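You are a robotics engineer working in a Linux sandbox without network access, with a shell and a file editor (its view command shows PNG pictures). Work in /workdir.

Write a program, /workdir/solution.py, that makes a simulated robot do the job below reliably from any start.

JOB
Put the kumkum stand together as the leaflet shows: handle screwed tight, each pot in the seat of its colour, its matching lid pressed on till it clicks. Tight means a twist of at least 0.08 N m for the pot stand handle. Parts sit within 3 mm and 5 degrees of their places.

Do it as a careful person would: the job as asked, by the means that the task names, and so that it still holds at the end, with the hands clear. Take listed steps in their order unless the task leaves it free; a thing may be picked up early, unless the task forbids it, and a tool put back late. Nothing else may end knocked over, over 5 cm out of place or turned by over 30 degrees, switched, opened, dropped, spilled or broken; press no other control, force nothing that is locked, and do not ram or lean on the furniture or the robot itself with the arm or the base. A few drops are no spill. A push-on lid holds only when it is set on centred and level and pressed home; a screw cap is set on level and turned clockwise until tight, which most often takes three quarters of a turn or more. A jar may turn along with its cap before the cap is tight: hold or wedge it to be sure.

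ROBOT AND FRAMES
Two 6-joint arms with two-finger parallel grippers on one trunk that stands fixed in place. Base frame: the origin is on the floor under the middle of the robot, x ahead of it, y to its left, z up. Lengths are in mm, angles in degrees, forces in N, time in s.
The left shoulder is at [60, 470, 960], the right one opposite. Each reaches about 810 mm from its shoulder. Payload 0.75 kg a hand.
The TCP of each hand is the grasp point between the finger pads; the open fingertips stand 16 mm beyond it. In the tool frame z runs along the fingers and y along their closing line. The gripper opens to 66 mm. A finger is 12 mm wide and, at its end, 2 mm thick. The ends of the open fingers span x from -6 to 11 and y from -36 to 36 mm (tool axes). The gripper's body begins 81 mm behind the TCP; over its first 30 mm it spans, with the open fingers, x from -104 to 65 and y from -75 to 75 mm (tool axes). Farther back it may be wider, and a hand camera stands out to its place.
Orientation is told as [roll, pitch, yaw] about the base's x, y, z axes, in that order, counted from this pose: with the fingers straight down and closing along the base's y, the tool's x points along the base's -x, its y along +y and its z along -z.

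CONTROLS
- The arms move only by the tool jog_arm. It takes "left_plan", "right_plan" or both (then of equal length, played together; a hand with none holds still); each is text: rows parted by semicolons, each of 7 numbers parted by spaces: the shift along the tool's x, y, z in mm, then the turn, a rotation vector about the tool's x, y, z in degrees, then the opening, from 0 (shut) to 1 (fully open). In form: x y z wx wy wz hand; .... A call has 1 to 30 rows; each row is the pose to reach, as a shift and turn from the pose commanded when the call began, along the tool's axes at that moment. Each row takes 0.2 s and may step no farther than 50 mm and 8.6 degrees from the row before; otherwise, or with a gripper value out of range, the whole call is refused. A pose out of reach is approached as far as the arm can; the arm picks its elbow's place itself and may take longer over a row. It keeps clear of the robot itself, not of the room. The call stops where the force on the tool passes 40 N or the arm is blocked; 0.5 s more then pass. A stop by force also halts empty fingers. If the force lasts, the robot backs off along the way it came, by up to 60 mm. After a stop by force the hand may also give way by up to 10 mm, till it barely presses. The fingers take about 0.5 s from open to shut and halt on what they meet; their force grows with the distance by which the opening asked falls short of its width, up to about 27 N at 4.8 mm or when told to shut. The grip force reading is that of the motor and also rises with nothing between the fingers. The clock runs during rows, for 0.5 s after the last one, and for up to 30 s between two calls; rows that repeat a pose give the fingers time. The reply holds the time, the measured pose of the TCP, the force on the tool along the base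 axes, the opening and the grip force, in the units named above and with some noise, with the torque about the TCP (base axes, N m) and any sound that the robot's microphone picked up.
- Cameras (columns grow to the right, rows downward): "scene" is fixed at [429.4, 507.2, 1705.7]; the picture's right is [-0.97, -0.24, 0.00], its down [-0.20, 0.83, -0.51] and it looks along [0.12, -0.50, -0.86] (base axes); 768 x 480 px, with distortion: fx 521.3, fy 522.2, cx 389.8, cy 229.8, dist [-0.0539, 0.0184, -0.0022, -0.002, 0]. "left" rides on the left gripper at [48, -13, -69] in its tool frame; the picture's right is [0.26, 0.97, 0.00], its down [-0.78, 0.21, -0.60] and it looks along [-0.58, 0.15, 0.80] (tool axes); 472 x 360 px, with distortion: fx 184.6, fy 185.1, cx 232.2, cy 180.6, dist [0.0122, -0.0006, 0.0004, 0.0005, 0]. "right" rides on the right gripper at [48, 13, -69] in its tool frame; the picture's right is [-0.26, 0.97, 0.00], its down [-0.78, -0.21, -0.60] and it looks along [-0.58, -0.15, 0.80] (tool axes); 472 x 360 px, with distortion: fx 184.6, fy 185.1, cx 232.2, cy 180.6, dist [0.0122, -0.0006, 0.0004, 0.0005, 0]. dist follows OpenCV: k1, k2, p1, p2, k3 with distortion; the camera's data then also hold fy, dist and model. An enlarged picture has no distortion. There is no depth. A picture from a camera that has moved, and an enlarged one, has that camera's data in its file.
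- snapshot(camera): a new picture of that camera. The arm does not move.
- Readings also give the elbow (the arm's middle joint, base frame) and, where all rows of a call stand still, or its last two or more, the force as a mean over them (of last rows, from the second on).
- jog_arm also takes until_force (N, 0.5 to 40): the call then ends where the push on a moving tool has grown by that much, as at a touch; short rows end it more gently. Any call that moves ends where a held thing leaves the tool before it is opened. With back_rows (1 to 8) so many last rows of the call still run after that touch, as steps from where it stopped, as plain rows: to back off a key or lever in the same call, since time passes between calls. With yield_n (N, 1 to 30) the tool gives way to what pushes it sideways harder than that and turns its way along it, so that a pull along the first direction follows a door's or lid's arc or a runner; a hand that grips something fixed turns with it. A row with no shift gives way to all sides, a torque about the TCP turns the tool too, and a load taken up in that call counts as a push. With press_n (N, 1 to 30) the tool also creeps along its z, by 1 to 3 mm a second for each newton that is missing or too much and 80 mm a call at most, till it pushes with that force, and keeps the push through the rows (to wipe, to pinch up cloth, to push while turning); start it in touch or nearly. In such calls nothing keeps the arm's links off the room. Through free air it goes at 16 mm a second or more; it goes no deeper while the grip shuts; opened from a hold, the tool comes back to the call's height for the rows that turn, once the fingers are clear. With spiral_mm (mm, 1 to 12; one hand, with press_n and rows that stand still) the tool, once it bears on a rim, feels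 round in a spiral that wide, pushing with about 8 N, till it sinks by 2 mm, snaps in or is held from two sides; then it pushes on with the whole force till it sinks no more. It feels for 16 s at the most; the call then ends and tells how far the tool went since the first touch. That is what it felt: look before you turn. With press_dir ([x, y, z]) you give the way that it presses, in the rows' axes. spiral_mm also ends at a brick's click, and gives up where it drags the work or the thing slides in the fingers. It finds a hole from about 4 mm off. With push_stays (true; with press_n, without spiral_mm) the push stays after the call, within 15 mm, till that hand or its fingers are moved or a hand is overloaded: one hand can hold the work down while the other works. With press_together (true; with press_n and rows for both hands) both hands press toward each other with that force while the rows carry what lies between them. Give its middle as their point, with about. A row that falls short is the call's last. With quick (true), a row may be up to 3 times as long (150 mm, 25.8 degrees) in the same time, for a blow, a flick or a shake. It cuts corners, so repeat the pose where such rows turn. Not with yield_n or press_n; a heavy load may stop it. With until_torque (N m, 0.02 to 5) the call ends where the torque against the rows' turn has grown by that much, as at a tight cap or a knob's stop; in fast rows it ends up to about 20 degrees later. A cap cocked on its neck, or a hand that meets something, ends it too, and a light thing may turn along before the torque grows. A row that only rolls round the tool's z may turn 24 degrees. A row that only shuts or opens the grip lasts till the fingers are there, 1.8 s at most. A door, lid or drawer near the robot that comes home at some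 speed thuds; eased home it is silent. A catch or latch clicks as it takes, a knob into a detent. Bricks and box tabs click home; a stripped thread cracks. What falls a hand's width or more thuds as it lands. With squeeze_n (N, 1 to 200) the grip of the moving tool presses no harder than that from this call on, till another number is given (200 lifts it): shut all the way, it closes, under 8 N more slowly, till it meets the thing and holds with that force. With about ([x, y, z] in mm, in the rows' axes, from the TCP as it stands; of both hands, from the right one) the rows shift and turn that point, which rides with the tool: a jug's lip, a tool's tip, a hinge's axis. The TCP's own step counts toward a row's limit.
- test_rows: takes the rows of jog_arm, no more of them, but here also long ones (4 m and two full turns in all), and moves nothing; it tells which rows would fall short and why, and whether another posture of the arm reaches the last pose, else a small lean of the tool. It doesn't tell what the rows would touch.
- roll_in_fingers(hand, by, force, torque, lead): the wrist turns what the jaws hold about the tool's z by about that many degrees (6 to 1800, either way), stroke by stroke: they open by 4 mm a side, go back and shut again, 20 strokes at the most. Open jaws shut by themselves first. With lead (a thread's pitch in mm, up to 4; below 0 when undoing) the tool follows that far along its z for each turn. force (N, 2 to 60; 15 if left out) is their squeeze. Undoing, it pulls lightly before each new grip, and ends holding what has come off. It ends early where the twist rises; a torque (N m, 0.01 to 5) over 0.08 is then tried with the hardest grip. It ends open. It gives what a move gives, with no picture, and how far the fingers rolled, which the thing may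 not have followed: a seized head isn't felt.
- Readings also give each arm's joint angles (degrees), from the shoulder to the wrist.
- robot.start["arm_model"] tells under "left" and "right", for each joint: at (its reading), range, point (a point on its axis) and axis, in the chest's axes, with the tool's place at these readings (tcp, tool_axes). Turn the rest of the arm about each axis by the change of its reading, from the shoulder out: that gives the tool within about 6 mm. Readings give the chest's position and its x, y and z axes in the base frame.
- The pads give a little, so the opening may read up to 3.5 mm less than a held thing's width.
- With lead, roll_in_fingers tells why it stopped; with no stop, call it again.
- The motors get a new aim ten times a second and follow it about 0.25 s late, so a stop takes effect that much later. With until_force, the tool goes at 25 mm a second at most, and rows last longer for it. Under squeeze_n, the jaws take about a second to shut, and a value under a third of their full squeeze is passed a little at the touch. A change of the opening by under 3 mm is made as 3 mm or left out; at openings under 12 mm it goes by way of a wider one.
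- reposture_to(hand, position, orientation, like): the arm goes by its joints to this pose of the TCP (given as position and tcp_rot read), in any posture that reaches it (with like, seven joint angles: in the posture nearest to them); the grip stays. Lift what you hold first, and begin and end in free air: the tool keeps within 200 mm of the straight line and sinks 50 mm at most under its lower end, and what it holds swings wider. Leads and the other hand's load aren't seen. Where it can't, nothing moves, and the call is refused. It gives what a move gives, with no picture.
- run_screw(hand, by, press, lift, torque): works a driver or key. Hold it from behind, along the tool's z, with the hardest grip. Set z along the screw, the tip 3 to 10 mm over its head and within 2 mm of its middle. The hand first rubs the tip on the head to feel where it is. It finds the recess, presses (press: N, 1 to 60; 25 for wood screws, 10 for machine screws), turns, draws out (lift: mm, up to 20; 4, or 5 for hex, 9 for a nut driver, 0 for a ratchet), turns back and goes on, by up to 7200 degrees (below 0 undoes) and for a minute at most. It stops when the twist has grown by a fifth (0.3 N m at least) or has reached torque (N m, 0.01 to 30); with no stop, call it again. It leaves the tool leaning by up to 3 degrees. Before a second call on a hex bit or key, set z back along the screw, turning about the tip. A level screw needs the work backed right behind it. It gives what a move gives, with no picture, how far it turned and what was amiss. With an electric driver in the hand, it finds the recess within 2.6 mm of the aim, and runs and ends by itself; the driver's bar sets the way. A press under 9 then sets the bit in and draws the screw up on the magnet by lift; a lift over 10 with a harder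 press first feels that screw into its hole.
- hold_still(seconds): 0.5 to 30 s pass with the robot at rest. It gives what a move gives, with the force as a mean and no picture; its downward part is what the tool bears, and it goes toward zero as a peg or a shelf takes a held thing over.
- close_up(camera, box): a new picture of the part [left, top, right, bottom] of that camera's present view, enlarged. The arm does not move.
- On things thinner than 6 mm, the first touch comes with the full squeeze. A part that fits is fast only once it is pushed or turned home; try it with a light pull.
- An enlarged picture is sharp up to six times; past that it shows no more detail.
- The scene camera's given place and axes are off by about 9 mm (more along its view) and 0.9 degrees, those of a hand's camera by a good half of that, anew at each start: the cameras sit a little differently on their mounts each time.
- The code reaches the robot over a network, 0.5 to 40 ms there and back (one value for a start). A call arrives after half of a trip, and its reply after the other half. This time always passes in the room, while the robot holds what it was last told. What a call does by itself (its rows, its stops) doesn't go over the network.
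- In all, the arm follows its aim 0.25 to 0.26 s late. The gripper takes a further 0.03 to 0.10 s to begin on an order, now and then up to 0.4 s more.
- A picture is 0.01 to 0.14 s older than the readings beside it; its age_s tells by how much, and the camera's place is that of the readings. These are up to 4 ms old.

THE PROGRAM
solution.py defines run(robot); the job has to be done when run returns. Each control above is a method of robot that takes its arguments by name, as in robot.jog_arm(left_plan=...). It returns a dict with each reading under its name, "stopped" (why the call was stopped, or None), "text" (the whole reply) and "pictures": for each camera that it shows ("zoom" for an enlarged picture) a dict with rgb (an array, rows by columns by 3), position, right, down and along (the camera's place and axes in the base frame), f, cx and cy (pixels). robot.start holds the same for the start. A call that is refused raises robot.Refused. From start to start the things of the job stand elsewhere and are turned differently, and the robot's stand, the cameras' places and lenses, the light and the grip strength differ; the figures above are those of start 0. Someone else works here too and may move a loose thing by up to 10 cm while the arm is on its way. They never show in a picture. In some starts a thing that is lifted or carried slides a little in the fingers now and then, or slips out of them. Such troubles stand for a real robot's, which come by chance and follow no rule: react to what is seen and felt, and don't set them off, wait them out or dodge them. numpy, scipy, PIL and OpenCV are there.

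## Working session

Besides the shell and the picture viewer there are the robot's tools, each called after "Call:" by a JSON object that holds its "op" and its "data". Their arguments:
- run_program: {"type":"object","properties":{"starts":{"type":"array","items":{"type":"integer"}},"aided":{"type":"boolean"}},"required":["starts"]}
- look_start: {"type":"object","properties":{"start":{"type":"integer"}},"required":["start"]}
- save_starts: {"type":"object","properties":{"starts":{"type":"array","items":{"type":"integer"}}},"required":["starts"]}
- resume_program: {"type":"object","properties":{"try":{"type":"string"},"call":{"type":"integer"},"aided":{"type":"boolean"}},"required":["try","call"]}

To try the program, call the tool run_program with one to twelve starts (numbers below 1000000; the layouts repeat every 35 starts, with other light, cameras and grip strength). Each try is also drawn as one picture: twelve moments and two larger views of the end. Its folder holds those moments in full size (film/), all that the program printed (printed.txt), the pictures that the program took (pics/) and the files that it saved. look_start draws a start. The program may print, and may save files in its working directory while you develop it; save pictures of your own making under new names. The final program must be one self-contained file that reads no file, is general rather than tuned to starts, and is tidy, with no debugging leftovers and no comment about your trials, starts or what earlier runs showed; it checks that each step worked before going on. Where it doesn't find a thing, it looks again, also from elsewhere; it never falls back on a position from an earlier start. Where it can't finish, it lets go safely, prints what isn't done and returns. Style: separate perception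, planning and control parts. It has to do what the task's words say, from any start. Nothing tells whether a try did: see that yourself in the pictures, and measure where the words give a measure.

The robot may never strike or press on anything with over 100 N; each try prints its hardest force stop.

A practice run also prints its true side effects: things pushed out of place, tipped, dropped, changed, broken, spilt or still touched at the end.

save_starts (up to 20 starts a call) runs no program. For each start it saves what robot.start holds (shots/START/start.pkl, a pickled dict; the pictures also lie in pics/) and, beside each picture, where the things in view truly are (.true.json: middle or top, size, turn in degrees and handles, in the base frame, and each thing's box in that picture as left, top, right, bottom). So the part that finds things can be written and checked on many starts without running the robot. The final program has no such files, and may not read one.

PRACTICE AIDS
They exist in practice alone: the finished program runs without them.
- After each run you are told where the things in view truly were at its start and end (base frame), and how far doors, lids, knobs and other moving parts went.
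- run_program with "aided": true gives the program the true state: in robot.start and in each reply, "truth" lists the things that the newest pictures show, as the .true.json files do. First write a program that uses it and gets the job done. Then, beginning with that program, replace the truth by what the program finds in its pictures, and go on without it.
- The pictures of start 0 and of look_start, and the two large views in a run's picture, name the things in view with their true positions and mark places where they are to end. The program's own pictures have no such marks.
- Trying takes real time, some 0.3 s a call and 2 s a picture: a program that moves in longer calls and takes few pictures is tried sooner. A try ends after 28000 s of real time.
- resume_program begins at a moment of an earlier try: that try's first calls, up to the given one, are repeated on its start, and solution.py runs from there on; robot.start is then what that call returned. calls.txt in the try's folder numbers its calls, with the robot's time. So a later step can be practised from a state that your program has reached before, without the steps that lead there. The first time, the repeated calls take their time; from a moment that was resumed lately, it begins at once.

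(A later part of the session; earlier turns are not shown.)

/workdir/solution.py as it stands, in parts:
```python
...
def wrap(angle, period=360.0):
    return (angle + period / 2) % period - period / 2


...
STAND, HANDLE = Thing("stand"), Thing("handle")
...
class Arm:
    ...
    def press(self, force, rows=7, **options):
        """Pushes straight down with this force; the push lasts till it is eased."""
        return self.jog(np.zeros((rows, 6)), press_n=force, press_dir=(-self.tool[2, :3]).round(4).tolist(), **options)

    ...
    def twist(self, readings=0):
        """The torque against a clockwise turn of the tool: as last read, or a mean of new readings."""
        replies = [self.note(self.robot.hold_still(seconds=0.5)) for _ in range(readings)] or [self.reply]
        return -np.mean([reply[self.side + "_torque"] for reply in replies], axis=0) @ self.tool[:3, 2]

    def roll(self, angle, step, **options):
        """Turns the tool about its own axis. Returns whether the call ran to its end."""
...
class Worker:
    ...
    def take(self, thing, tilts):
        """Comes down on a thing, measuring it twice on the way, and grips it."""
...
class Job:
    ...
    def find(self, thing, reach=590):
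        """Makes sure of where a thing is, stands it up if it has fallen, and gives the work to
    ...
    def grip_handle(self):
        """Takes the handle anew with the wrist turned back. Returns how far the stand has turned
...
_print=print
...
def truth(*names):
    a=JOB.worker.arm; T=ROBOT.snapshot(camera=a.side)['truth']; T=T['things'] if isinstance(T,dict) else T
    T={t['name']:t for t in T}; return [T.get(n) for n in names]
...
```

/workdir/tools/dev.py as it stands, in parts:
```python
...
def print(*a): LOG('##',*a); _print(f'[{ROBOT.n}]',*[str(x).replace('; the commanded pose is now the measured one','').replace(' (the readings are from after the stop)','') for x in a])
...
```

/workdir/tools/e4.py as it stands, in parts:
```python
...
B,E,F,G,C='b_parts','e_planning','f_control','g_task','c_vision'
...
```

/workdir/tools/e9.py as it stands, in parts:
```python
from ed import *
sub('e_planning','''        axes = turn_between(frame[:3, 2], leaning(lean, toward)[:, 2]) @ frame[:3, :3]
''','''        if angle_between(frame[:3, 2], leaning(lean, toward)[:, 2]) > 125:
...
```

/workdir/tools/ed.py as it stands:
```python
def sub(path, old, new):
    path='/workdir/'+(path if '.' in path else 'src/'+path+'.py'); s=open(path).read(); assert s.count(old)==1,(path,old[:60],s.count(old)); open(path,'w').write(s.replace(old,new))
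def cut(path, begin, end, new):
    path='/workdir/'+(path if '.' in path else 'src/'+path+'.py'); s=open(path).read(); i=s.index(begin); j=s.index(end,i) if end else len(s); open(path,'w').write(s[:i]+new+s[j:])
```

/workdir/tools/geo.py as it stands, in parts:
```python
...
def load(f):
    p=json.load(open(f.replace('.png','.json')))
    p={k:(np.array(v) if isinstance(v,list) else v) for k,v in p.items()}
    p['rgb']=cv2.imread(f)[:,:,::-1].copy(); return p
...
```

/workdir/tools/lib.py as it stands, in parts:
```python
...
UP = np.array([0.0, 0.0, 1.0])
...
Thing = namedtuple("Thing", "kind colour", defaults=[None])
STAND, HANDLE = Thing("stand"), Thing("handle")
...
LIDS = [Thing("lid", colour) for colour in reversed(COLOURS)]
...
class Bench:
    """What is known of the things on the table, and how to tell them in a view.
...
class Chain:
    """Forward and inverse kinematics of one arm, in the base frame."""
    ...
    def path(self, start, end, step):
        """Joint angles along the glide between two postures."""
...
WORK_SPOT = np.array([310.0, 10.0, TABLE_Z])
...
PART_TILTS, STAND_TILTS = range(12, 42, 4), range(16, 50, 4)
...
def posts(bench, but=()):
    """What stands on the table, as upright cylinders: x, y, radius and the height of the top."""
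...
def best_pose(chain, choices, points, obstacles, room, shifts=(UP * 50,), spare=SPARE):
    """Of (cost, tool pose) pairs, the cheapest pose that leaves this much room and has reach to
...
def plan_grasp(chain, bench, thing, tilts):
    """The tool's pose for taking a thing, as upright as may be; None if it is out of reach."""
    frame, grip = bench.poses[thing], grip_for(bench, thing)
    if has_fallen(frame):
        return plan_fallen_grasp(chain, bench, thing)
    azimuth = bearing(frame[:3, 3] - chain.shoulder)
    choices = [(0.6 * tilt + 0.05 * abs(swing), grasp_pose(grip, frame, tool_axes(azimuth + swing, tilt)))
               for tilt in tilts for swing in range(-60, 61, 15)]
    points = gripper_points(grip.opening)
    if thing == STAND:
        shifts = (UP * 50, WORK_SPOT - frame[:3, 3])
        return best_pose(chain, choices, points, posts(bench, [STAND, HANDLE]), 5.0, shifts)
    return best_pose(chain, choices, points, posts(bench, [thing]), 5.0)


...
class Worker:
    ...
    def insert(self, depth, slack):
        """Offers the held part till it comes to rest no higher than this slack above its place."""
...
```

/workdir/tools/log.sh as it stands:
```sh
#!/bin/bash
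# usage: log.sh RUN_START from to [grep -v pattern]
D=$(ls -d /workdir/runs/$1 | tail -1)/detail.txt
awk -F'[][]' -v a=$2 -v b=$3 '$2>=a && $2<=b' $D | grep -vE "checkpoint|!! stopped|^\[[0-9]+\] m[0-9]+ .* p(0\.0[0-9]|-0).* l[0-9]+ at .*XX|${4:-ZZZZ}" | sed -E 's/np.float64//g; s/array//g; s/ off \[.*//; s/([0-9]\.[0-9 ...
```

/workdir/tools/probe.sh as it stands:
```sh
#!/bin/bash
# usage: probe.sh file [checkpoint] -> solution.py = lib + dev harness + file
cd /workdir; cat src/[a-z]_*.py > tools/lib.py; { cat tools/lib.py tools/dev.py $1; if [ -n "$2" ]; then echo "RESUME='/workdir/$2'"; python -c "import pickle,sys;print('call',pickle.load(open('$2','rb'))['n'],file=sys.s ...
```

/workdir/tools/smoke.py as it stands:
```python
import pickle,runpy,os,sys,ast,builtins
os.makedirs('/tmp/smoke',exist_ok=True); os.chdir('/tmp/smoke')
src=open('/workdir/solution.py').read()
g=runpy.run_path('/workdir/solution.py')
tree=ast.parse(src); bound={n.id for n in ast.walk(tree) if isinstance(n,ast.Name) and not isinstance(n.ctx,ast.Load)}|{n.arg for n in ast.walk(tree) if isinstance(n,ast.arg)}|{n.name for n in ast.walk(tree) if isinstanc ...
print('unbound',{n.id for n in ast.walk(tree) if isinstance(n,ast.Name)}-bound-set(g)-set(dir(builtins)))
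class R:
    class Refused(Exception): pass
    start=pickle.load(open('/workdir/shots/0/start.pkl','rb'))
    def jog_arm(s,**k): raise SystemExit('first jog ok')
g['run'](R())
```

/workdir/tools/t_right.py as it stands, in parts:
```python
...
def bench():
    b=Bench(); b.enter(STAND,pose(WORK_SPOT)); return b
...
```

Call:
{"op": "run_program", "data": {"starts": [1068,2103,3159,4211,5262,6317]}}

```text
start 1068: the program ran to its end; ended at 672 s after 454 calls; force stops 0; side effects: none; picture: runs/054_start1068/film.png
truly, at the start (base frame, mm): three-seat pot stand middle [456.0, -31.0, 754.0], turned -81.0 degrees; red powder pot middle [423.0, 235.0, 762.0], turned -86.0 degrees; yellow powder pot middle [501.0, 241.0, 762.0], turned -86.0 degrees; green powder pot middle [430.0, 145.0, 762.0], turned -86.0 degrees; pot stand handle middle [527.0, -297.0, 791.0], turned -89.0 degrees; red pot lid middle [449.0, -298.0, 763.0], turned -89.0 degrees; yellow pot lid middle [447.0, -208.0, 763.0], turned -89.0 degrees; green pot lid middle [525.0, -207.0, 763.0], turned -89.0 degrees; pot lid tray middle [486.0, -253.0, 748.0], turned -89.0 degrees; powder pot tray middle [465.0, 193.0, 746.0], turned -86.0 degrees
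truly, at the end (base frame, mm): three-seat pot stand middle [310.0, 7.0, 754.0], turned -85.0 degrees; red powder pot middle [267.0, 49.0, 768.0], turned -134.0 degrees; yellow powder pot middle [274.0, -42.0, 768.0], turned -52.0 degrees; green powder pot middle [349.0, 11.0, 768.0], turned 168.0 degrees; pot stand handle middle [296.0, 6.0, 803.0], turned -28.0 degrees; red pot lid middle [267.0, 49.0, 797.0], turned -140.0 degrees; yellow pot lid middle [274.0, -42.0, 797.0], turned -67.0 degrees; green pot lid middle [349.0, 11.0, 797.0], turned 38.0 degrees; pot lid tray middle [486.0, -253.0, 748.0], turned -89.0 degrees; powder pot tray middle [465.0, 193.0, 746.0], turned -86.0 degrees
Trouble: the left arm stopped: stopped in row 5 (left hand): the held thing left the tool; the commanded pose is now the measured one
The kumkum stand is put together.

start 2103: the program ran to its end; ended at 718 s after 474 calls; force stops 0; side effects: none; picture: runs/054_start2103/film.png
truly, at the start (base frame, mm): three-seat pot stand middle [539.0, 15.0, 754.0], turned -77.0 degrees; red powder pot middle [474.0, 276.0, 762.0], turned -73.0 degrees; yellow powder pot middle [548.0, 298.0, 762.0], turned -73.0 degrees; green powder pot middle [500.0, 190.0, 762.0], turned -73.0 degrees; pot stand handle middle [545.0, -244.0, 791.0], turned -93.0 degrees; red pot lid middle [467.0, -240.0, 763.0], turned -93.0 degrees; yellow pot lid middle [473.0, -150.0, 763.0], turned -93.0 degrees; green pot lid middle [551.0, -154.0, 763.0], turned -93.0 degrees; pot lid tray middle [508.0, -197.0, 748.0], turned -93.0 degrees; powder pot tray middle [523.0, 244.0, 746.0], turned -73.0 degrees
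truly, at the end (base frame, mm): three-seat pot stand middle [323.0, 0.0, 754.0], turned -82.0 degrees; red powder pot middle [278.0, 40.0, 768.0], turned -137.0 degrees; yellow powder pot middle [289.0, -51.0, 768.0], turned -33.0 degrees; green powder pot middle [362.0, 5.0, 768.0], turned 174.0 degrees; pot stand handle middle [310.0, -2.0, 803.0], turned -67.0 degrees; red pot lid middle [278.0, 40.0, 797.0], turned -154.0 degrees; yellow pot lid middle [289.0, -51.0, 797.0], turned -79.0 degrees; green pot lid middle [362.0, 5.0, 797.0], turned 18.0 degrees; powder pot tray middle [523.0, 244.0, 746.0], turned -73.0 degrees; pot lid tray middle [506.0, -197.0, 748.0], turned -94.0 degrees
Trouble: the green lid is not seen where it was
The kumkum stand is put together.

start 3159: the program ran to its end; ended at 706 s after 476 calls; force stops 0; side effects: none; picture: runs/054_start3159/film.png
truly, at the start (base frame, mm): three-seat pot stand middle [580.0, 10.0, 754.0], turned -88.0 degrees; red powder pot middle [529.0, 252.0, 762.0], turned -91.0 degrees; yellow powder pot middle [607.0, 250.0, 762.0], turned -91.0 degrees; green powder pot middle [527.0, 162.0, 762.0], turned -91.0 degrees; pot stand handle middle [594.0, -298.0, 791.0], turned -97.0 degrees; red pot lid middle [516.0, -288.0, 763.0], turned -97.0 degrees; yellow pot lid middle [527.0, -199.0, 763.0], turned -97.0 degrees; green pot lid middle [605.0, -209.0, 763.0], turned -97.0 degrees; pot lid tray middle [559.0, -248.0, 748.0], turned -97.0 degrees; powder pot tray middle [566.0, 206.0, 746.0], turned -91.0 degrees
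truly, at the end (base frame, mm): three-seat pot stand middle [348.0, 15.0, 754.0], turned -95.0 degrees; red powder pot middle [313.0, 64.0, 768.0], turned -138.0 degrees; yellow powder pot middle [305.0, -27.0, 768.0], turned -61.0 degrees; green powder pot middle [387.0, 12.0, 768.0], turned 152.0 degrees; pot stand handle middle [335.0, 16.0, 803.0], turned -80.0 degrees; red pot lid middle [313.0, 64.0, 797.0], turned -3.0 degrees; yellow pot lid middle [305.0, -27.0, 797.0], turned -75.0 degrees; green pot lid middle [387.0, 12.0, 797.0], turned -120.0 degrees; pot lid tray middle [558.0, -249.0, 748.0], turned -98.0 degrees; powder pot tray middle [566.0, 206.0, 746.0], turned -91.0 degrees
The kumkum stand is put together.

start 4211: the program ran to its end; ended at 701 s after 456 calls; force stops 0; side effects: none; picture: runs/054_start4211/film.png
truly, at the start (base frame, mm): three-seat pot stand middle [528.0, -17.0, 754.0], turned -86.0 degrees; red powder pot middle [481.0, 243.0, 762.0], turned -93.0 degrees; yellow powder pot middle [559.0, 238.0, 762.0], turned -93.0 degrees; green powder pot middle [476.0, 153.0, 762.0], turned -93.0 degrees; pot stand handle middle [579.0, -307.0, 791.0], turned -96.0 degrees; red pot lid middle [502.0, -299.0, 763.0], turned -96.0 degrees; yellow pot lid middle [511.0, -209.0, 763.0], turned -96.0 degrees; green pot lid middle [589.0, -218.0, 763.0], turned -96.0 degrees; powder pot tray middle [517.0, 195.0, 746.0], turned -93.0 degrees
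truly, at the end (base frame, mm): three-seat pot stand middle [327.0, 17.0, 754.0], turned -89.0 degrees; red powder pot middle [287.0, 62.0, 768.0], turned -147.0 degrees; yellow powder pot middle [288.0, -30.0, 768.0], turned -57.0 degrees; green powder pot middle [367.0, 18.0, 768.0], turned 149.0 degrees; pot stand handle middle [314.0, 17.0, 803.0], turned -73.0 degrees; red pot lid middle [287.0, 62.0, 797.0], turned 6.0 degrees; yellow pot lid middle [288.0, -30.0, 797.0], turned -71.0 degrees; green pot lid middle [367.0, 18.0, 797.0], turned 23.0 degrees; pot lid tray middle [543.0, -258.0, 748.0], turned -97.0 degrees; powder pot tray middle [517.0, 195.0, 746.0], turned -93.0 degrees
The kumkum stand is put together.

start 5262: the program ran to its end; ended at 728 s after 475 calls; force stops 0; side effects: none; picture: runs/054_start5262/film.png
truly, at the start (base frame, mm): three-seat pot stand middle [533.0, -70.0, 754.0], turned -113.0 degrees; red powder pot middle [476.0, 194.0, 762.0], turned -92.0 degrees; yellow powder pot middle [554.0, 191.0, 762.0], turned -92.0 degrees; green powder pot middle [473.0, 104.0, 762.0], turned -92.0 degrees; pot stand handle middle [558.0, -348.0, 791.0], turned -97.0 degrees; red pot lid middle [481.0, -339.0, 763.0], turned -97.0 degrees; yellow pot lid middle [491.0, -250.0, 763.0], turned -97.0 degrees; green pot lid middle [569.0, -259.0, 763.0], turned -97.0 degrees; powder pot tray middle [512.0, 147.0, 746.0], turned -92.0 degrees; pot lid tray middle [524.0, -299.0, 748.0], turned -97.0 degrees
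truly, at the end (base frame, mm): three-seat pot stand middle [303.0, 5.0, 754.0], turned 153.0 degrees; red powder pot middle [362.0, 19.0, 768.0], turned 151.0 degrees; yellow powder pot middle [280.0, 61.0, 768.0], turned -151.0 degrees; green powder pot middle [285.0, -31.0, 768.0], turned -37.0 degrees; pot stand handle middle [309.0, 16.0, 803.0], turned -116.0 degrees; red pot lid middle [362.0, 19.0, 797.0], turned 30.0 degrees; yellow pot lid middle [280.0, 61.0, 797.0], turned -147.0 degrees; green pot lid middle [285.0, -31.0, 797.0], turned -53.0 degrees; pot lid tray middle [523.0, -299.0, 748.0], turned -97.0 degrees; powder pot tray middle [512.0, 147.0, 746.0], turned -92.0 degrees
The kumkum stand is put together.

start 6317: the program ran to its end; ended at 688 s after 444 calls; force stops 0; side effects: none; picture: runs/054_start6317/film.png
truly, at the start (base frame, mm): three-seat pot stand middle [533.0, -58.0, 754.0], turned -83.0 degrees; red powder pot middle [485.0, 211.0, 762.0], turned -99.0 degrees; yellow powder pot middle [562.0, 198.0, 762.0], turned -99.0 degrees; green powder pot middle [470.0, 122.0, 762.0], turned -99.0 degrees; pot stand handle middle [567.0, -345.0, 791.0], turned -85.0 degrees; red pot lid middle [489.0, -351.0, 763.0], turned -85.0 degrees; yellow pot lid middle [482.0, -261.0, 763.0], turned -85.0 degrees; green pot lid middle [560.0, -255.0, 763.0], turned -85.0 degrees; powder pot tray middle [515.0, 160.0, 746.0], turned -99.0 degrees; pot lid tray middle [524.0, -303.0, 748.0], turned -85.0 degrees
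truly, at the end (base frame, mm): three-seat pot stand middle [314.0, 14.0, 754.0], turned -85.0 degrees; red powder pot middle [270.0, 55.0, 768.0], turned -143.0 degrees; yellow powder pot middle [279.0, -36.0, 768.0], turned -40.0 degrees; green powder pot middle [353.0, 17.0, 768.0], turned 161.0 degrees; pot stand handle middle [301.0, 13.0, 803.0], turned -51.0 degrees; red pot lid middle [270.0, 55.0, 797.0], turned -123.0 degrees; yellow pot lid middle [279.0, -36.0, 797.0], turned -44.0 degrees; green pot lid middle [353.0, 17.0, 797.0], turned 33.0 degrees; pot lid tray middle [522.0, -303.0, 748.0], turned -86.0 degrees; powder pot tray middle [515.0, 160.0, 746.0], turned -99.0 degrees
The kumkum stand is put together.
```

```bash
cd /workdir; cp solution.py final_solution.txt; cat > tools/p13.py <<'EOF'
def rel():
    h,s=truth('pot stand handle','three-seat pot stand')
    return None if not(h and s) else (round(float(wrap(h['yaw']-s['yaw'])),1), round(float(s['yaw']),1))
def probe(j):
    w=j.worker; j.find(STAND,545); arm=w.arm; w.take(STAND,[0]); _,fr=j.grip_handle(); _print('friction',round(fr,3),rel())
    arm.press(12)
    for k in range(5):
        arm.roll(1.5,0.5,press_n=14); _print('cw',round(arm.twist(3)-fr,3),rel())
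    for k in range(10):
        arm.roll(-2,0.5,press_n=14); _print('ccw',round(arm.twist(3)-fr,3),rel())
EOF
tools/probe.sh tools/p13.py runs/053_start45/ck_8_1.pkl
```

```text
call 415
```

Call:
{"op": "resume_program", "data": {"try": "runs/053_start45", "call": 415, "aided": true}}

```text
start 45: the program ran to its end; ended at 665 s after 7 calls; force stops 0; side effects: none; picture: runs/055_start45/film.png
truly, at the start (base frame, mm): three-seat pot stand middle [489.0, -33.0, 754.0], turned -84.0 degrees; red powder pot middle [432.0, 245.0, 762.0], turned -90.0 degrees; yellow powder pot middle [510.0, 245.0, 762.0], turned -90.0 degrees; green powder pot middle [432.0, 155.0, 762.0], turned -90.0 degrees; pot stand handle middle [510.0, -316.0, 791.0], turned -105.0 degrees; red pot lid middle [434.0, -297.0, 763.0], turned -105.0 degrees; yellow pot lid middle [457.0, -210.0, 763.0], turned -105.0 degrees; green pot lid middle [532.0, -229.0, 763.0], turned -105.0 degrees; pot lid tray middle [482.0, -263.0, 748.0], turned -105.0 degrees; powder pot tray middle [470.0, 200.0, 746.0], turned -90.0 degrees; kumkum stand leaflet middle [758.0, -40.0, 873.0], turned -78.0 degrees
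truly, at the end (base frame, mm): three-seat pot stand middle [317.0, 19.0, 754.0], turned -89.0 degrees; red powder pot middle [277.0, 64.0, 768.0], turned -156.0 degrees; yellow powder pot middle [279.0, -28.0, 768.0], turned 13.0 degrees; green powder pot middle [357.0, 20.0, 768.0], turned 146.0 degrees; pot stand handle middle [304.0, 19.0, 803.0], turned -41.0 degrees; red pot lid middle [277.0, 64.0, 797.0], turned -20.0 degrees; yellow pot lid middle [279.0, -28.0, 797.0], turned -72.0 degrees; green pot lid middle [357.0, 20.0, 797.0], turned 4.0 degrees; pot lid tray middle [482.0, -262.0, 748.0], turned -105.0 degrees; powder pot tray middle [470.0, 200.0, 746.0], turned -90.0 degrees
[422] (STAND,545); arm=w.arm; w.take(STAND,[0]); _,fr=j.grip_handle(); _print('friction',round(fr,3),rel())
                                              ~~~~~~^^^^^^^^^^^
  File "solution.py", line 1964, in g
    r=f(s,*a,**k)
  File "solution.py", line 1551, in take
    tool = self.grasp_for(thing, tilts)
  File "solution.py", line 1539, in grasp_for
    raise Trouble(f"{name_of(thing)} is out of reach")
<run_path>.Trouble: the stand is out of reach

[422] real 9
```

```bash
cd /workdir/tools; cat > t_l.py <<'EOF'
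import pickle,sys
sys.path.insert(0,'/workdir/tools')
from lib import *
st=pickle.load(open('/workdir/runs/053_start45/ck_8_1.pkl','rb')); ch=Chain(st['start'],('left','right')[st['arm']])
for drop in (0,1,2,3):
    b=Bench(); b.poses={Thing(*k):f for k,f in st['poses'].items()}; F=[Thing(*f) for f in st['fitted']]; b.fitted=tuple(F[:len(F)-drop])
    print(3-drop,'lids on: upright',plan_grasp(ch,b,STAND,[0]) is not None,'tilted',plan_grasp(ch,b,STAND,STAND_TILTS) is not None)
EOF
python t_l.py; cat > e10.py <<'EOF'
from ed import *
sub('e_planning','''        shifts = (UP * 50, WORK_SPOT - frame[:3, 3])
        return best_pose(chain, choices, points, posts(bench, [STAND, HANDLE]), 5.0, shifts)''','''        # The fingers stay above the domes of fitted lids, and inside their knobs.
        obstacles = posts(bench, [STAND, HANDLE, *(lid for lid in LIDS if lid in bench.fitted)])
        return best_pose(chain, choices, points, obstacles, 5.0, (UP * 50, WORK_SPOT - frame[:3, 3]))''')
EOF
python e10.py; cd ..; tools/probe.sh tools/p13.py runs/053_start45/ck_8_1.pkl; echo after; python tools/t_l.py
```

```text
3 lids on: upright True tilted False
2 lids on: upright True tilted True
1 lids on: upright True tilted True
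0 lids on: upright True tilted True
after
3 lids on: upright True tilted True
2 lids on: upright True tilted True
1 lids on: upright True tilted True
0 lids on: upright True tilted Truecall 415
```

```bash
cd /workdir; W=130 tools/log.sh 055_start45 415 422 "xxx" | grep -E "grasp|record" | head -5
```

```text
[418] grasp (([311.5, 15.4, 825. ]), 0, ([61.1, 41.8, 71.7, 0. , 66.6, -0.1]))
[422] record the stand 0.94 [315.9 25.1 739. ] 1
[422] grasp False
```

Call:
{"op": "resume_program", "data": {"try": "runs/053_start45", "call": 415, "aided": true}}

```text
start 45: the program ran to its end; ended at 759 s after 101 calls; force stops 0; side effects: pot handle is still touched; picture: runs/056_start45/film.png
truly, at the start (base frame, mm): three-seat pot stand middle [489.0, -33.0, 754.0], turned -84.0 degrees; red powder pot middle [432.0, 245.0, 762.0], turned -90.0 degrees; yellow powder pot middle [510.0, 245.0, 762.0], turned -90.0 degrees; green powder pot middle [432.0, 155.0, 762.0], turned -90.0 degrees; pot stand handle middle [510.0, -316.0, 791.0], turned -105.0 degrees; red pot lid middle [434.0, -297.0, 763.0], turned -105.0 degrees; yellow pot lid middle [457.0, -210.0, 763.0], turned -105.0 degrees; green pot lid middle [532.0, -229.0, 763.0], turned -105.0 degrees; pot lid tray middle [482.0, -263.0, 748.0], turned -105.0 degrees; powder pot tray middle [470.0, 200.0, 746.0], turned -90.0 degrees; kumkum stand leaflet middle [758.0, -40.0, 873.0], turned -78.0 degrees
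truly, at the end (base frame, mm): three-seat pot stand middle [318.0, 18.0, 754.0], turned -89.0 degrees; red powder pot middle [277.0, 63.0, 768.0], turned -156.0 degrees; yellow powder pot middle [279.0, -29.0, 768.0], turned 13.0 degrees; green powder pot middle [357.0, 19.0, 768.0], turned 146.0 degrees; pot stand handle middle [305.0, 18.0, 803.0], turned -37.0 degrees; red pot lid middle [277.0, 63.0, 797.0], turned -20.0 degrees; yellow pot lid middle [279.0, -29.0, 797.0], turned -72.0 degrees; green pot lid middle [357.0, 19.0, 797.0], turned 4.0 degrees; pot lid tray middle [482.0, -262.0, 748.0], turned -105.0 degrees; powder pot tray middle [470.0, 200.0, 746.0], turned -90.0 degrees; kumkum stand leaflet middle [758.0, -40.0, 873.0], turned -78.0 degrees
friction 0.02 (48.0, -89.0)
cw 0.125 (48.0, -89.0)
cw 0.131 (46.0, -89.0)
cw 0.137 (45.0, -89.0)
cw 0.175 (43.0, -89.0)
cw 0.154 (42.0, -89.0)
ccw -0.024 (42.0, -89.0)
ccw -0.073 (42.0, -89.0)
ccw -0.145 (42.0, -89.0)
ccw -0.195 (42.0, -89.0)
ccw -0.246 (43.0, -89.0)
ccw -0.203 (45.0, -89.0)
ccw -0.213 (47.0, -89.0)
ccw -0.155 (49.0, -89.0)
ccw -0.122 (51.0, -89.0)
ccw -0.173 (52.0, -89.0)
[516] real 155
```

```bash
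cd /workdir; cat src/[a-z]_*.py > solution.py; python tools/smoke.py; wc -l solution.py; diff solution.py final_solution.txt; ls runs | tail -5
```

```text
unbound set()
1919 solution.py
1012,1014c1012,1013
<         # The fingers stay above the domes of fitted lids, and inside their knobs.
<         obstacles = posts(bench, [STAND, HANDLE, *(lid for lid in LIDS if lid in bench.fitted)])
<         return best_pose(chain, choices, points, obstacles, 5.0, (UP * 50, WORK_SPOT - frame[:3, 3]))
---
>         shifts = (UP * 50, WORK_SPOT - frame[:3, 3])
>         return best_pose(chain, choices, points, posts(bench, [STAND, HANDLE]), 5.0, shifts)
054_start4211
054_start5262
054_start6317
055_start45
056_start45first jog ok
```

```bash
cd /workdir; cp solution.py final_solution2.txt; sed -n 1,420p solution.py
```

```text
"""Puts the kumkum stand together: handle screwed tight, each pot in its seat, each lid clicked on.

Perception fits the parts' known shapes to the pictures of the hand cameras. Planning turns their
poses into grasps, viewpoints and free ways. Control moves the arms and checks every step by
sight, feel and sound.
"""

import copy
import functools
import heapq
import itertools
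import re
from collections import namedtuple

import cv2
import numpy as np
from scipy.spatial.transform import Rotation


# ----------------------------------------------------------------------------------------
# Geometry (mm and degrees; a pose is a 4 x 4 matrix)
# ----------------------------------------------------------------------------------------

UP = np.array([0.0, 0.0, 1.0])


def unit(vector):
    return vector / max(np.linalg.norm(vector), 1e-9)


def turn(rotation_vector):
    return Rotation.from_rotvec(rotation_vector, degrees=True).as_matrix()


def turn_vector(matrix):
    return Rotation.from_matrix(matrix[:3, :3]).as_rotvec(degrees=True)


def turn_between(a, b):
    """The smallest rotation that takes direction a to direction b."""
    return turn(unit(np.cross(a, b)) * angle_between(a, b))


def angle_between(a, b):
    return np.degrees(np.arctan2(np.linalg.norm(np.cross(a, b)), np.dot(a, b)))


def wrap(angle, period=360.0):
    return (angle + period / 2) % period - period / 2


def level_distance(a, b):
    return np.hypot(a[0] - b[0], a[1] - b[1])


def bearing(vector):
    return np.degrees(np.arctan2(vector[1], vector[0]))


def heading(angle):
    return np.array([np.cos(np.radians(angle)), np.sin(np.radians(angle)), 0.0])


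def pose(position=(0.0, 0.0, 0.0), rotation=None):
    matrix = np.eye(4)
    matrix[:3, 3] = position
    if rotation is not None:
        matrix[:3, :3] = rotation
    return matrix


def inverse(frame):
    return pose(-frame[:3, :3].T @ frame[:3, 3], frame[:3, :3].T)


def apply(frame, points):
    return np.asarray(points, float) @ frame[:3, :3].T + frame[:3, 3]


def shifted(frame, shift):
    return pose(frame[:3, 3] + shift, frame[:3, :3])


def turned_about(frame, point, rotation):
    return pose(point + rotation @ (frame[:3, 3] - point), rotation @ frame[:3, :3])


def pose_error(frame, goal):
    """The shift and the turn that take a frame to its goal."""
    return np.r_[goal[:3, 3] - frame[:3, 3], turn_vector(goal[:3, :3] @ frame[:3, :3].T)]


def nudged(frame, change):
    return pose(frame[:3, 3] + change[:3], turn(change[3:]) @ frame[:3, :3])


# ----------------------------------------------------------------------------------------
# Perception: the parts' shapes (origin in the middle of the underside, z up)
# ----------------------------------------------------------------------------------------

TABLE_Z = 740.0
TRAY_Z = 745.0
COLOURS = ("red", "yellow", "green")
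SEAT_BEARING = {"green": 0.0, "red": 120.0, "yellow": 240.0}
SEAT_CIRCLE = 53.0
PLATE_TOP = 10.5
SEAT_FLOOR = 11.0
SEAT_TOP = 18.4
BOSS_TOP = 16.7
STUD_TOP = 27.7
POT_TOP = 34.6
LID_ON_POT = 29.0
FALLEN_LEANS = {"handle": (90,), "pot": (66, 92, 127, 180), "lid": (122,)}

Thing = namedtuple("Thing", "kind colour", defaults=[None])
STAND, HANDLE = Thing("stand"), Thing("handle")
POTS = [Thing("pot", colour) for colour in COLOURS]
LIDS = [Thing("lid", colour) for colour in reversed(COLOURS)]
PARTS = [HANDLE, *POTS, *LIDS]


def name_of(thing):
    return f"the {thing.colour} {thing.kind}" if thing.colour else f"the {thing.kind}"


def on_table(point, margin=0.0):
    """Whether a point lies over the part of the table that the arms can work on."""
    return 215 - margin < point[0] < 730 + margin and abs(point[1]) < 500 + margin


class Lathe:
    """A turned solid. The profile of (radius, height) runs from the axis below to the axis
    above; creases are the corners that show as a line, painted the stretches that are coloured
    and tinted those whose colour says nothing."""

    CELLS_PER_MM = 4

    def __init__(self, profile, creases=(), painted=(), tinted=(), colour=None, at=(0, 0, 0)):
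        self.profile = np.array(profile, float)
        self.creases, self.painted, self.tinted = creases, painted, tinted
        self.colour = colour
        self.at = np.array(at, float)
        steps = np.diff(self.profile, axis=0)
        self.lengths = np.linalg.norm(steps, axis=1)
        self.slopes = steps / self.lengths[:, None]
        self.normals = self.slopes[:, ::-1] * [1, -1]
        self.radius = self.profile[:, 0].max()
        self.low, self.high = self.profile[:, 1].min(), self.profile[:, 1].max()
        self.section = self._section()

    def _section(self):
        """The solid's cross-section as a raster, shrunk a little."""
        corners = np.round((self.profile - [0, self.low]) * self.CELLS_PER_MM).astype(np.int32) + [0, 2]
        raster = np.zeros((corners[:, 1].max() + 3, corners[:, 0].max() + 3), np.uint8)
        cv2.fillPoly(raster, [corners], 1)
        return cv2.erode(raster, np.ones((3, 3), np.uint8)) > 0

    def contains(self, points):
        local = points - self.at
        column = np.round(np.hypot(local[..., 0], local[..., 1]) * self.CELLS_PER_MM).astype(int)
        row = np.round((local[..., 2] - self.low) * self.CELLS_PER_MM).astype(int) + 2
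        rows, columns = self.section.shape
        return self.section[np.clip(row, 0, rows - 1), np.minimum(column, columns - 1)]

    def hides(self, points, eye):
        """Which points have this solid between themselves and the eye."""
        rays = eye - points
        rays /= np.linalg.norm(rays, axis=1)[:, None]
        offsets = self.at + UP * (self.low + self.high) / 2 - points
        nearest = np.sum(offsets * rays, axis=1)
        reach = np.hypot(self.radius, (self.high - self.low) / 2)
        half_chord = np.sqrt(np.maximum(reach ** 2 - np.sum(offsets ** 2, axis=1) + nearest ** 2, 0))
        begin, end = np.maximum(nearest - half_chord, 0.6), nearest + half_chord
        near = end > begin
        along = begin[near, None] + (end - begin)[near, None] * np.linspace(0, 1, int(2 * reach))
        hidden = np.zeros(len(points), bool)
        hidden[near] = self.contains(points[near, None] + along[..., None] * rays[near, None]).any(axis=1)
        return hidden

    def outline(self, eye, spacing):
        """Points and tangents of the creases and the silhouette, as seen from the eye."""
        local = eye - self.at
        distance, side = max(np.hypot(local[0], local[1]), 1e-6), np.arctan2(local[1], local[0])
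        rows = []
        for i in range(1, len(self.profile) - 1):
            radius, height = self.profile[i]
            angles = np.linspace(0, 2 * np.pi, max(6, int(2 * np.pi * radius / spacing)), endpoint=False)
            below, above = (n[0] * (distance * np.cos(angles - side) - radius) + n[1] * (local[2] - height) > 0
                            for n in self.normals[i - 1:i + 1])
            convex = self.normals[i - 1] @ self.slopes[i] < 0
            shown = ((below ^ above) & convex) | (below & above & (i in self.creases))
            rows += [(radius, height, angle, 0, 1, 0) for angle in angles[shown]]
        for start, slope, normal, length in zip(self.profile, self.slopes, self.normals, self.lengths):
            count = round(length / spacing) if normal[0] > 1e-3 else 0
            for k in range(count):
                radius, height = start + slope * length * (k + 0.5) / count
                cosine = (radius - normal[1] * (local[2] - height) / normal[0]) / distance
                if abs(cosine) < 1:
                    rows += [(radius, height, side + way * np.arccos(cosine), slope[0], 0, slope[1])
                             for way in (1, -1)]
        radius, height, angle, outward, around, upward = np.array(rows).reshape(-1, 6).T
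        cos, sin = np.cos(angle), np.sin(angle)
        return (np.c_[radius * cos, radius * sin, height] + self.at,
                np.c_[outward * cos - around * sin, outward * sin + around * cos, upward])

    def skin(self, eye, spacing):
        """Points of the surface that faces the eye, and each one's colour (-1 for bare metal)."""
        rows = []
        for i, (start, slope, normal, length) in enumerate(zip(self.profile, self.slopes, self.normals, self.lengths)):
            colour = COLOURS.index(self.colour) if i in self.painted else -1
            count = 0 if i in self.tinted else round(length / spacing)
            for k in range(count):
                radius, height = start + slope * length * (k + 0.5) / count
                for angle in np.linspace(0, 2 * np.pi, max(1, int(2 * np.pi * radius / spacing)), endpoint=False):
                    rows.append((radius, height, angle + k, normal[0], normal[1], colour))
        radius, height, angle, outward, upward, colour = np.array(rows).reshape(-1, 6).T
        points = np.c_[radius * np.cos(angle), radius * np.sin(angle), height] + self.at
        rays = (eye - points) / np.linalg.norm(eye - points, axis=1)[:, None]
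        facing = np.sum(rays * np.c_[outward * np.cos(angle), outward * np.sin(angle), upward], axis=1) > 0.3
        return points[facing], colour[facing].astype(int)


class Shape:
    """Solids that move as one; the plates among them are fused into one flat piece."""

    def __init__(self, solids, plates=()):
        self.plates = list(plates)
        self.solids = list(solids) + self.plates
        self.is_round = not plates
        self.radius = max(np.hypot(*s.at[:2]) + s.radius for s in self.solids)
        self.height = max(s.at[2] + s.high for s in self.solids)

    def middle(self, frame):
        return apply(frame, UP * self.height / 2)

    def hides(self, points, eye):
        hidden = np.zeros(len(points), bool)
        for solid in self.solids:
            hidden[~hidden] = solid.hides(points[~hidden], eye)
        return hidden

    def outline(self, eye, spacing):
        pieces = []
        for solid in self.solids:
            points, tangents = solid.outline(eye, spacing)
            free = np.ones(len(points), bool)
            for other in self.plates if solid in self.plates else ():
                if other is not solid:
                    free &= np.hypot(*(points - other.at)[:, :2].T) > other.radius + 2
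            pieces.append((points[free], tangents[free]))
        return self._in_sight(pieces, eye)

    def skin(self, eye, spacing):
        return self._in_sight([solid.skin(eye, spacing) for solid in self.solids], eye)

    def _in_sight(self, pieces, eye):
        points, extras = (np.concatenate(column) for column in zip(*pieces))
        seen = ~self.hides(points, eye)
        return points[seen], extras[seen]


def seat_middle(colour):
    return heading(SEAT_BEARING[colour]) * SEAT_CIRCLE


def place_of(kind, colour=None):
    """Where a part belongs, in the stand's frame."""
    if kind == "handle":
        return UP * BOSS_TOP
    return seat_middle(colour) + UP * (SEAT_FLOOR + (LID_ON_POT if kind == "lid" else 0.0))


def part_solid(kind, colour=None, at=(0, 0, 0)):
    if kind == "handle":
        return Lathe([(0, 0), (12.4, 0), (12.4, 4.6), (5.7, 20.8), (9, 26.2), (5.5, 32.1), (5.5, 45.5),
                      (12.5, 55.2), (12.5, 74.2), (1, 92.1), (0, 92.1)], creases=(4,), at=at)
    if kind == "pot":
        powder = (11,) if colour != "green" else ()
        return Lathe([(0, 0), (16.9, 0), (17.7, 0.8), (17.7, 10.6), (23.35, 13.65), (23.25, 19.6), (22.5, 27.6),
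                      (17.25, 29.5), (17.25, POT_TOP), (16.05, POT_TOP), (16.05, 31), (15, 31), (0, 31)],
                     creases=(2, 3, 4, 6, 9), painted=(3, 4, 5) + powder, tinted=(7, 9), colour=colour, at=at)
    return Lathe([(0, 2.85), (22.7, 2.85), (22.1, 7), (20.4, 10.4), (17.05, 13.8), (13.85, 15.5), (4.5, 19.8),
                  (4.5, 22.4), (7, 22.9), (7, 30.9), (2.9, 35), (0, 35)],
                 creases=(9,), painted=(1, 2, 3, 4, 5), tinted=(6, 8), colour=colour, at=at)


def seat_solid(colour, at=(0, 0, 0)):
    return Lathe([(0, PLATE_TOP), (22.3, PLATE_TOP), (22.3, 17.7), (21.6, SEAT_TOP), (19.05, SEAT_TOP), (18.35, 17.7),
                  (18.35, SEAT_FLOOR), (0, SEAT_FLOOR)], creases=(5,), painted=(1, 3, 5, 6), colour=colour, at=at)


@functools.cache
def part_shape(part):
    return Shape([part_solid(*part)])


def leaning(lean, toward):
    """Axes whose z leans by this much toward a bearing."""
    return turn(np.cross(UP, heading(toward)) * lean)


def has_fallen(frame):
    return angle_between(frame[:3, 2], UP) > 45


def resting(shape, point, axes):
    """The pose in which a round shape with these axes rests on a level, its middle over a point."""
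    radii, heights = shape.solids[0].profile.T
    lowest = (heights * axes[2, 2] - radii * np.hypot(*axes[:2, 2])).min()
    return pose(point - axes[:, 2] * [1, 1, 0] * shape.height / 2 - UP * lowest, axes)


@functools.cache
def seat_shape(colour, fitted):
    """One seat with what is in it, about its own axis."""
    return Shape([seat_solid(colour)] + [part_solid(*part, place_of(*part) - seat_middle(colour))
                                         for part in fitted if part[1] == colour])


@functools.cache
def stand_shape(fitted=()):
    """The stand with the parts (kind, colour) that are on it."""
    def plate(radius, at):
        return Lathe([(0, 5.4), (radius, 5.4), (radius, 10), (radius - 0.5, PLATE_TOP), (0, PLATE_TOP)],
                     creases=(2,), at=at)

    solids = [Lathe([(0, PLATE_TOP), (16.9, PLATE_TOP), (13.45, BOSS_TOP), (3.9, BOSS_TOP), (3.9, STUD_TOP - 1),
                     (2.9, STUD_TOP), (0, STUD_TOP)], creases=(1, 2))]
    solids += [seat_solid(colour, seat_middle(colour)) for colour in COLOURS]
    solids += [part_solid(*part, place_of(*part)) for part in fitted]
    return Shape(solids, [plate(39.85, (0, 0, 0))] + [plate(30.85, seat_middle(colour)) for colour in COLOURS])


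# ----------------------------------------------------------------------------------------
# Perception: finding and measuring shapes in pictures
# ----------------------------------------------------------------------------------------

# Edges of a finger in the tool frame, y counted from its pad: the tip, the back and the front.
FINGER_EDGES = np.array([[(7.4, 0.1, 16), (-2.4, 0.1, 16)],
                         [(-2.4, 0.1, 16), (-16.6, 4.0, -24)],
                         [(7.4, 2.05, 16), (13.6, 14.55, -14)]])
FINGER_HULLS = (np.array([(7.4, 0, 16), (7.4, 2, 16), (-2.4, 0, 16), (-30, 7, -62), (-30, 34, -62),
                          (20, 27, -44), (17, 3, -30), (20, 34, -62)]),
                np.array([(17, 3, -30), (27, 5, -48), (27, 26, -46), (22, 36, -46), (10, 36, -58), (10, 5, -58)]))


def given_camera(picture):
    axes = np.array([picture["right"], picture["down"], picture["along"]], float).T
    return pose(picture["position"], Rotation.from_matrix(axes).as_matrix())


class View:
    """A picture without distortion, and the pose of the camera that took it."""

    def __init__(self, picture, camera):
        self.camera, self.eye = camera, camera[:3, 3]
        self.focal, self.middle = picture["f"], np.array([picture["cx"], picture["cy"]])
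        rgb = np.ascontiguousarray(picture["rgb"])
        self.size = np.array(rgb.shape[1::-1])
        self.clear = np.ones(rgb.shape[:2], np.uint8)
        if picture.get("dist") is not None:
            ideal = np.array([[self.focal, 0, self.middle[0]], [0, self.focal, self.middle[1]], [0, 0, 1.0]])
            lens = ideal.copy()
            lens[1, 1] = picture.get("fy", self.focal)
            rgb, self.clear = (cv2.undistort(image, lens, np.array(picture["dist"], float), None, ideal)
                               for image in (rgb, self.clear))
        self.clear = cv2.erode(self.clear, np.ones((5, 5), np.uint8), borderValue=0)
        red, green, blue = cv2.split(cv2.GaussianBlur(np.log(rgb.astype(np.float32) + 20), (0, 0), 0.8))
        self.features = cv2.merge([(red + green + blue) * 0.45, (red - green) * 2.0, (green - blue) * 1.5])
        self.paint = self._paint(cv2.GaussianBlur(rgb.astype(np.float32), (0, 0), 0.8))
        self.fields = {}

    def seen_from(self, camera):
        """The same picture, with its camera's pose told in another frame."""
        other = copy.copy(self)
        other.camera, other.eye = camera, camera[:3, 3]
        return other

    @staticmethod
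    def _paint(rgb):
        """How surely each pixel is red, yellow or green paint rather than wood, metal or paper."""
        red, green, blue = cv2.split(np.log(rgb + 6))
        warm, sunny = red - green, green - blue
        redness = (warm - 0.5 * np.maximum(sunny, 0) - 0.5) / 0.35
        yellowness = (sunny - 0.6 * np.maximum(warm, 0) - 0.62) / 0.4
        greenness = (-warm - 0.08) / 0.25
        return np.clip(cv2.merge([redness, yellowness, greenness]), 0, 1)

    def project(self, points):
        local = (points - self.eye) @ self.camera[:3, :3]
        return local[..., :2] / np.maximum(local[..., 2:], 1.0) * self.focal + self.middle

    def rays(self, pixels):
        return np.c_[(pixels - self.middle) / self.focal, np.ones(len(pixels))] @ self.camera[:3, :3].T

    def pixels_per_mm(self, point):
        return self.focal / max((point - self.eye) @ self.camera[:3, 2], 1.0)

    def normals(self, points, tangents):
        along = self.project(points + 0.1 * tangents) - self.project(points)
        return along[..., ::-1] * [1, -1] / np.maximum(np.linalg.norm(along, axis=-1, keepdims=True), 1e-9)

    def shows(self, pixels):
        column, row = np.moveaxis(np.clip(np.round(pixels), 0, self.size - 1).astype(int), -1, 0)
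        return self.clear[row, column] > 0

    def mask(self, points, margin):
        """Leaves out what lies within the hull of these points, and this far (mm) around it."""
        polygon = cv2.convexHull(np.clip(self.project(points), -2e4, 2e4).astype(np.int32))
        cv2.fillConvexPoly(self.clear, polygon, 0)
        cv2.polylines(self.clear, [polygon], True, 0, int(2 * margin * self.pixels_per_mm(points[0])) + 2)

    def mask_fingers(self, tool, opening):
        for way, hull in itertools.product((1, -1), FINGER_HULLS):
            self.mask(apply(tool, (hull + [0, opening / 2, 0]) * [1, way, 1]), 1.4)

    def mask_shape(self, shape, frame):
        self.mask(apply(frame, shape.outline(apply(inverse(frame), self.eye), 3.0)[0]), 1.0)

    def edge_field(self, blur):
```

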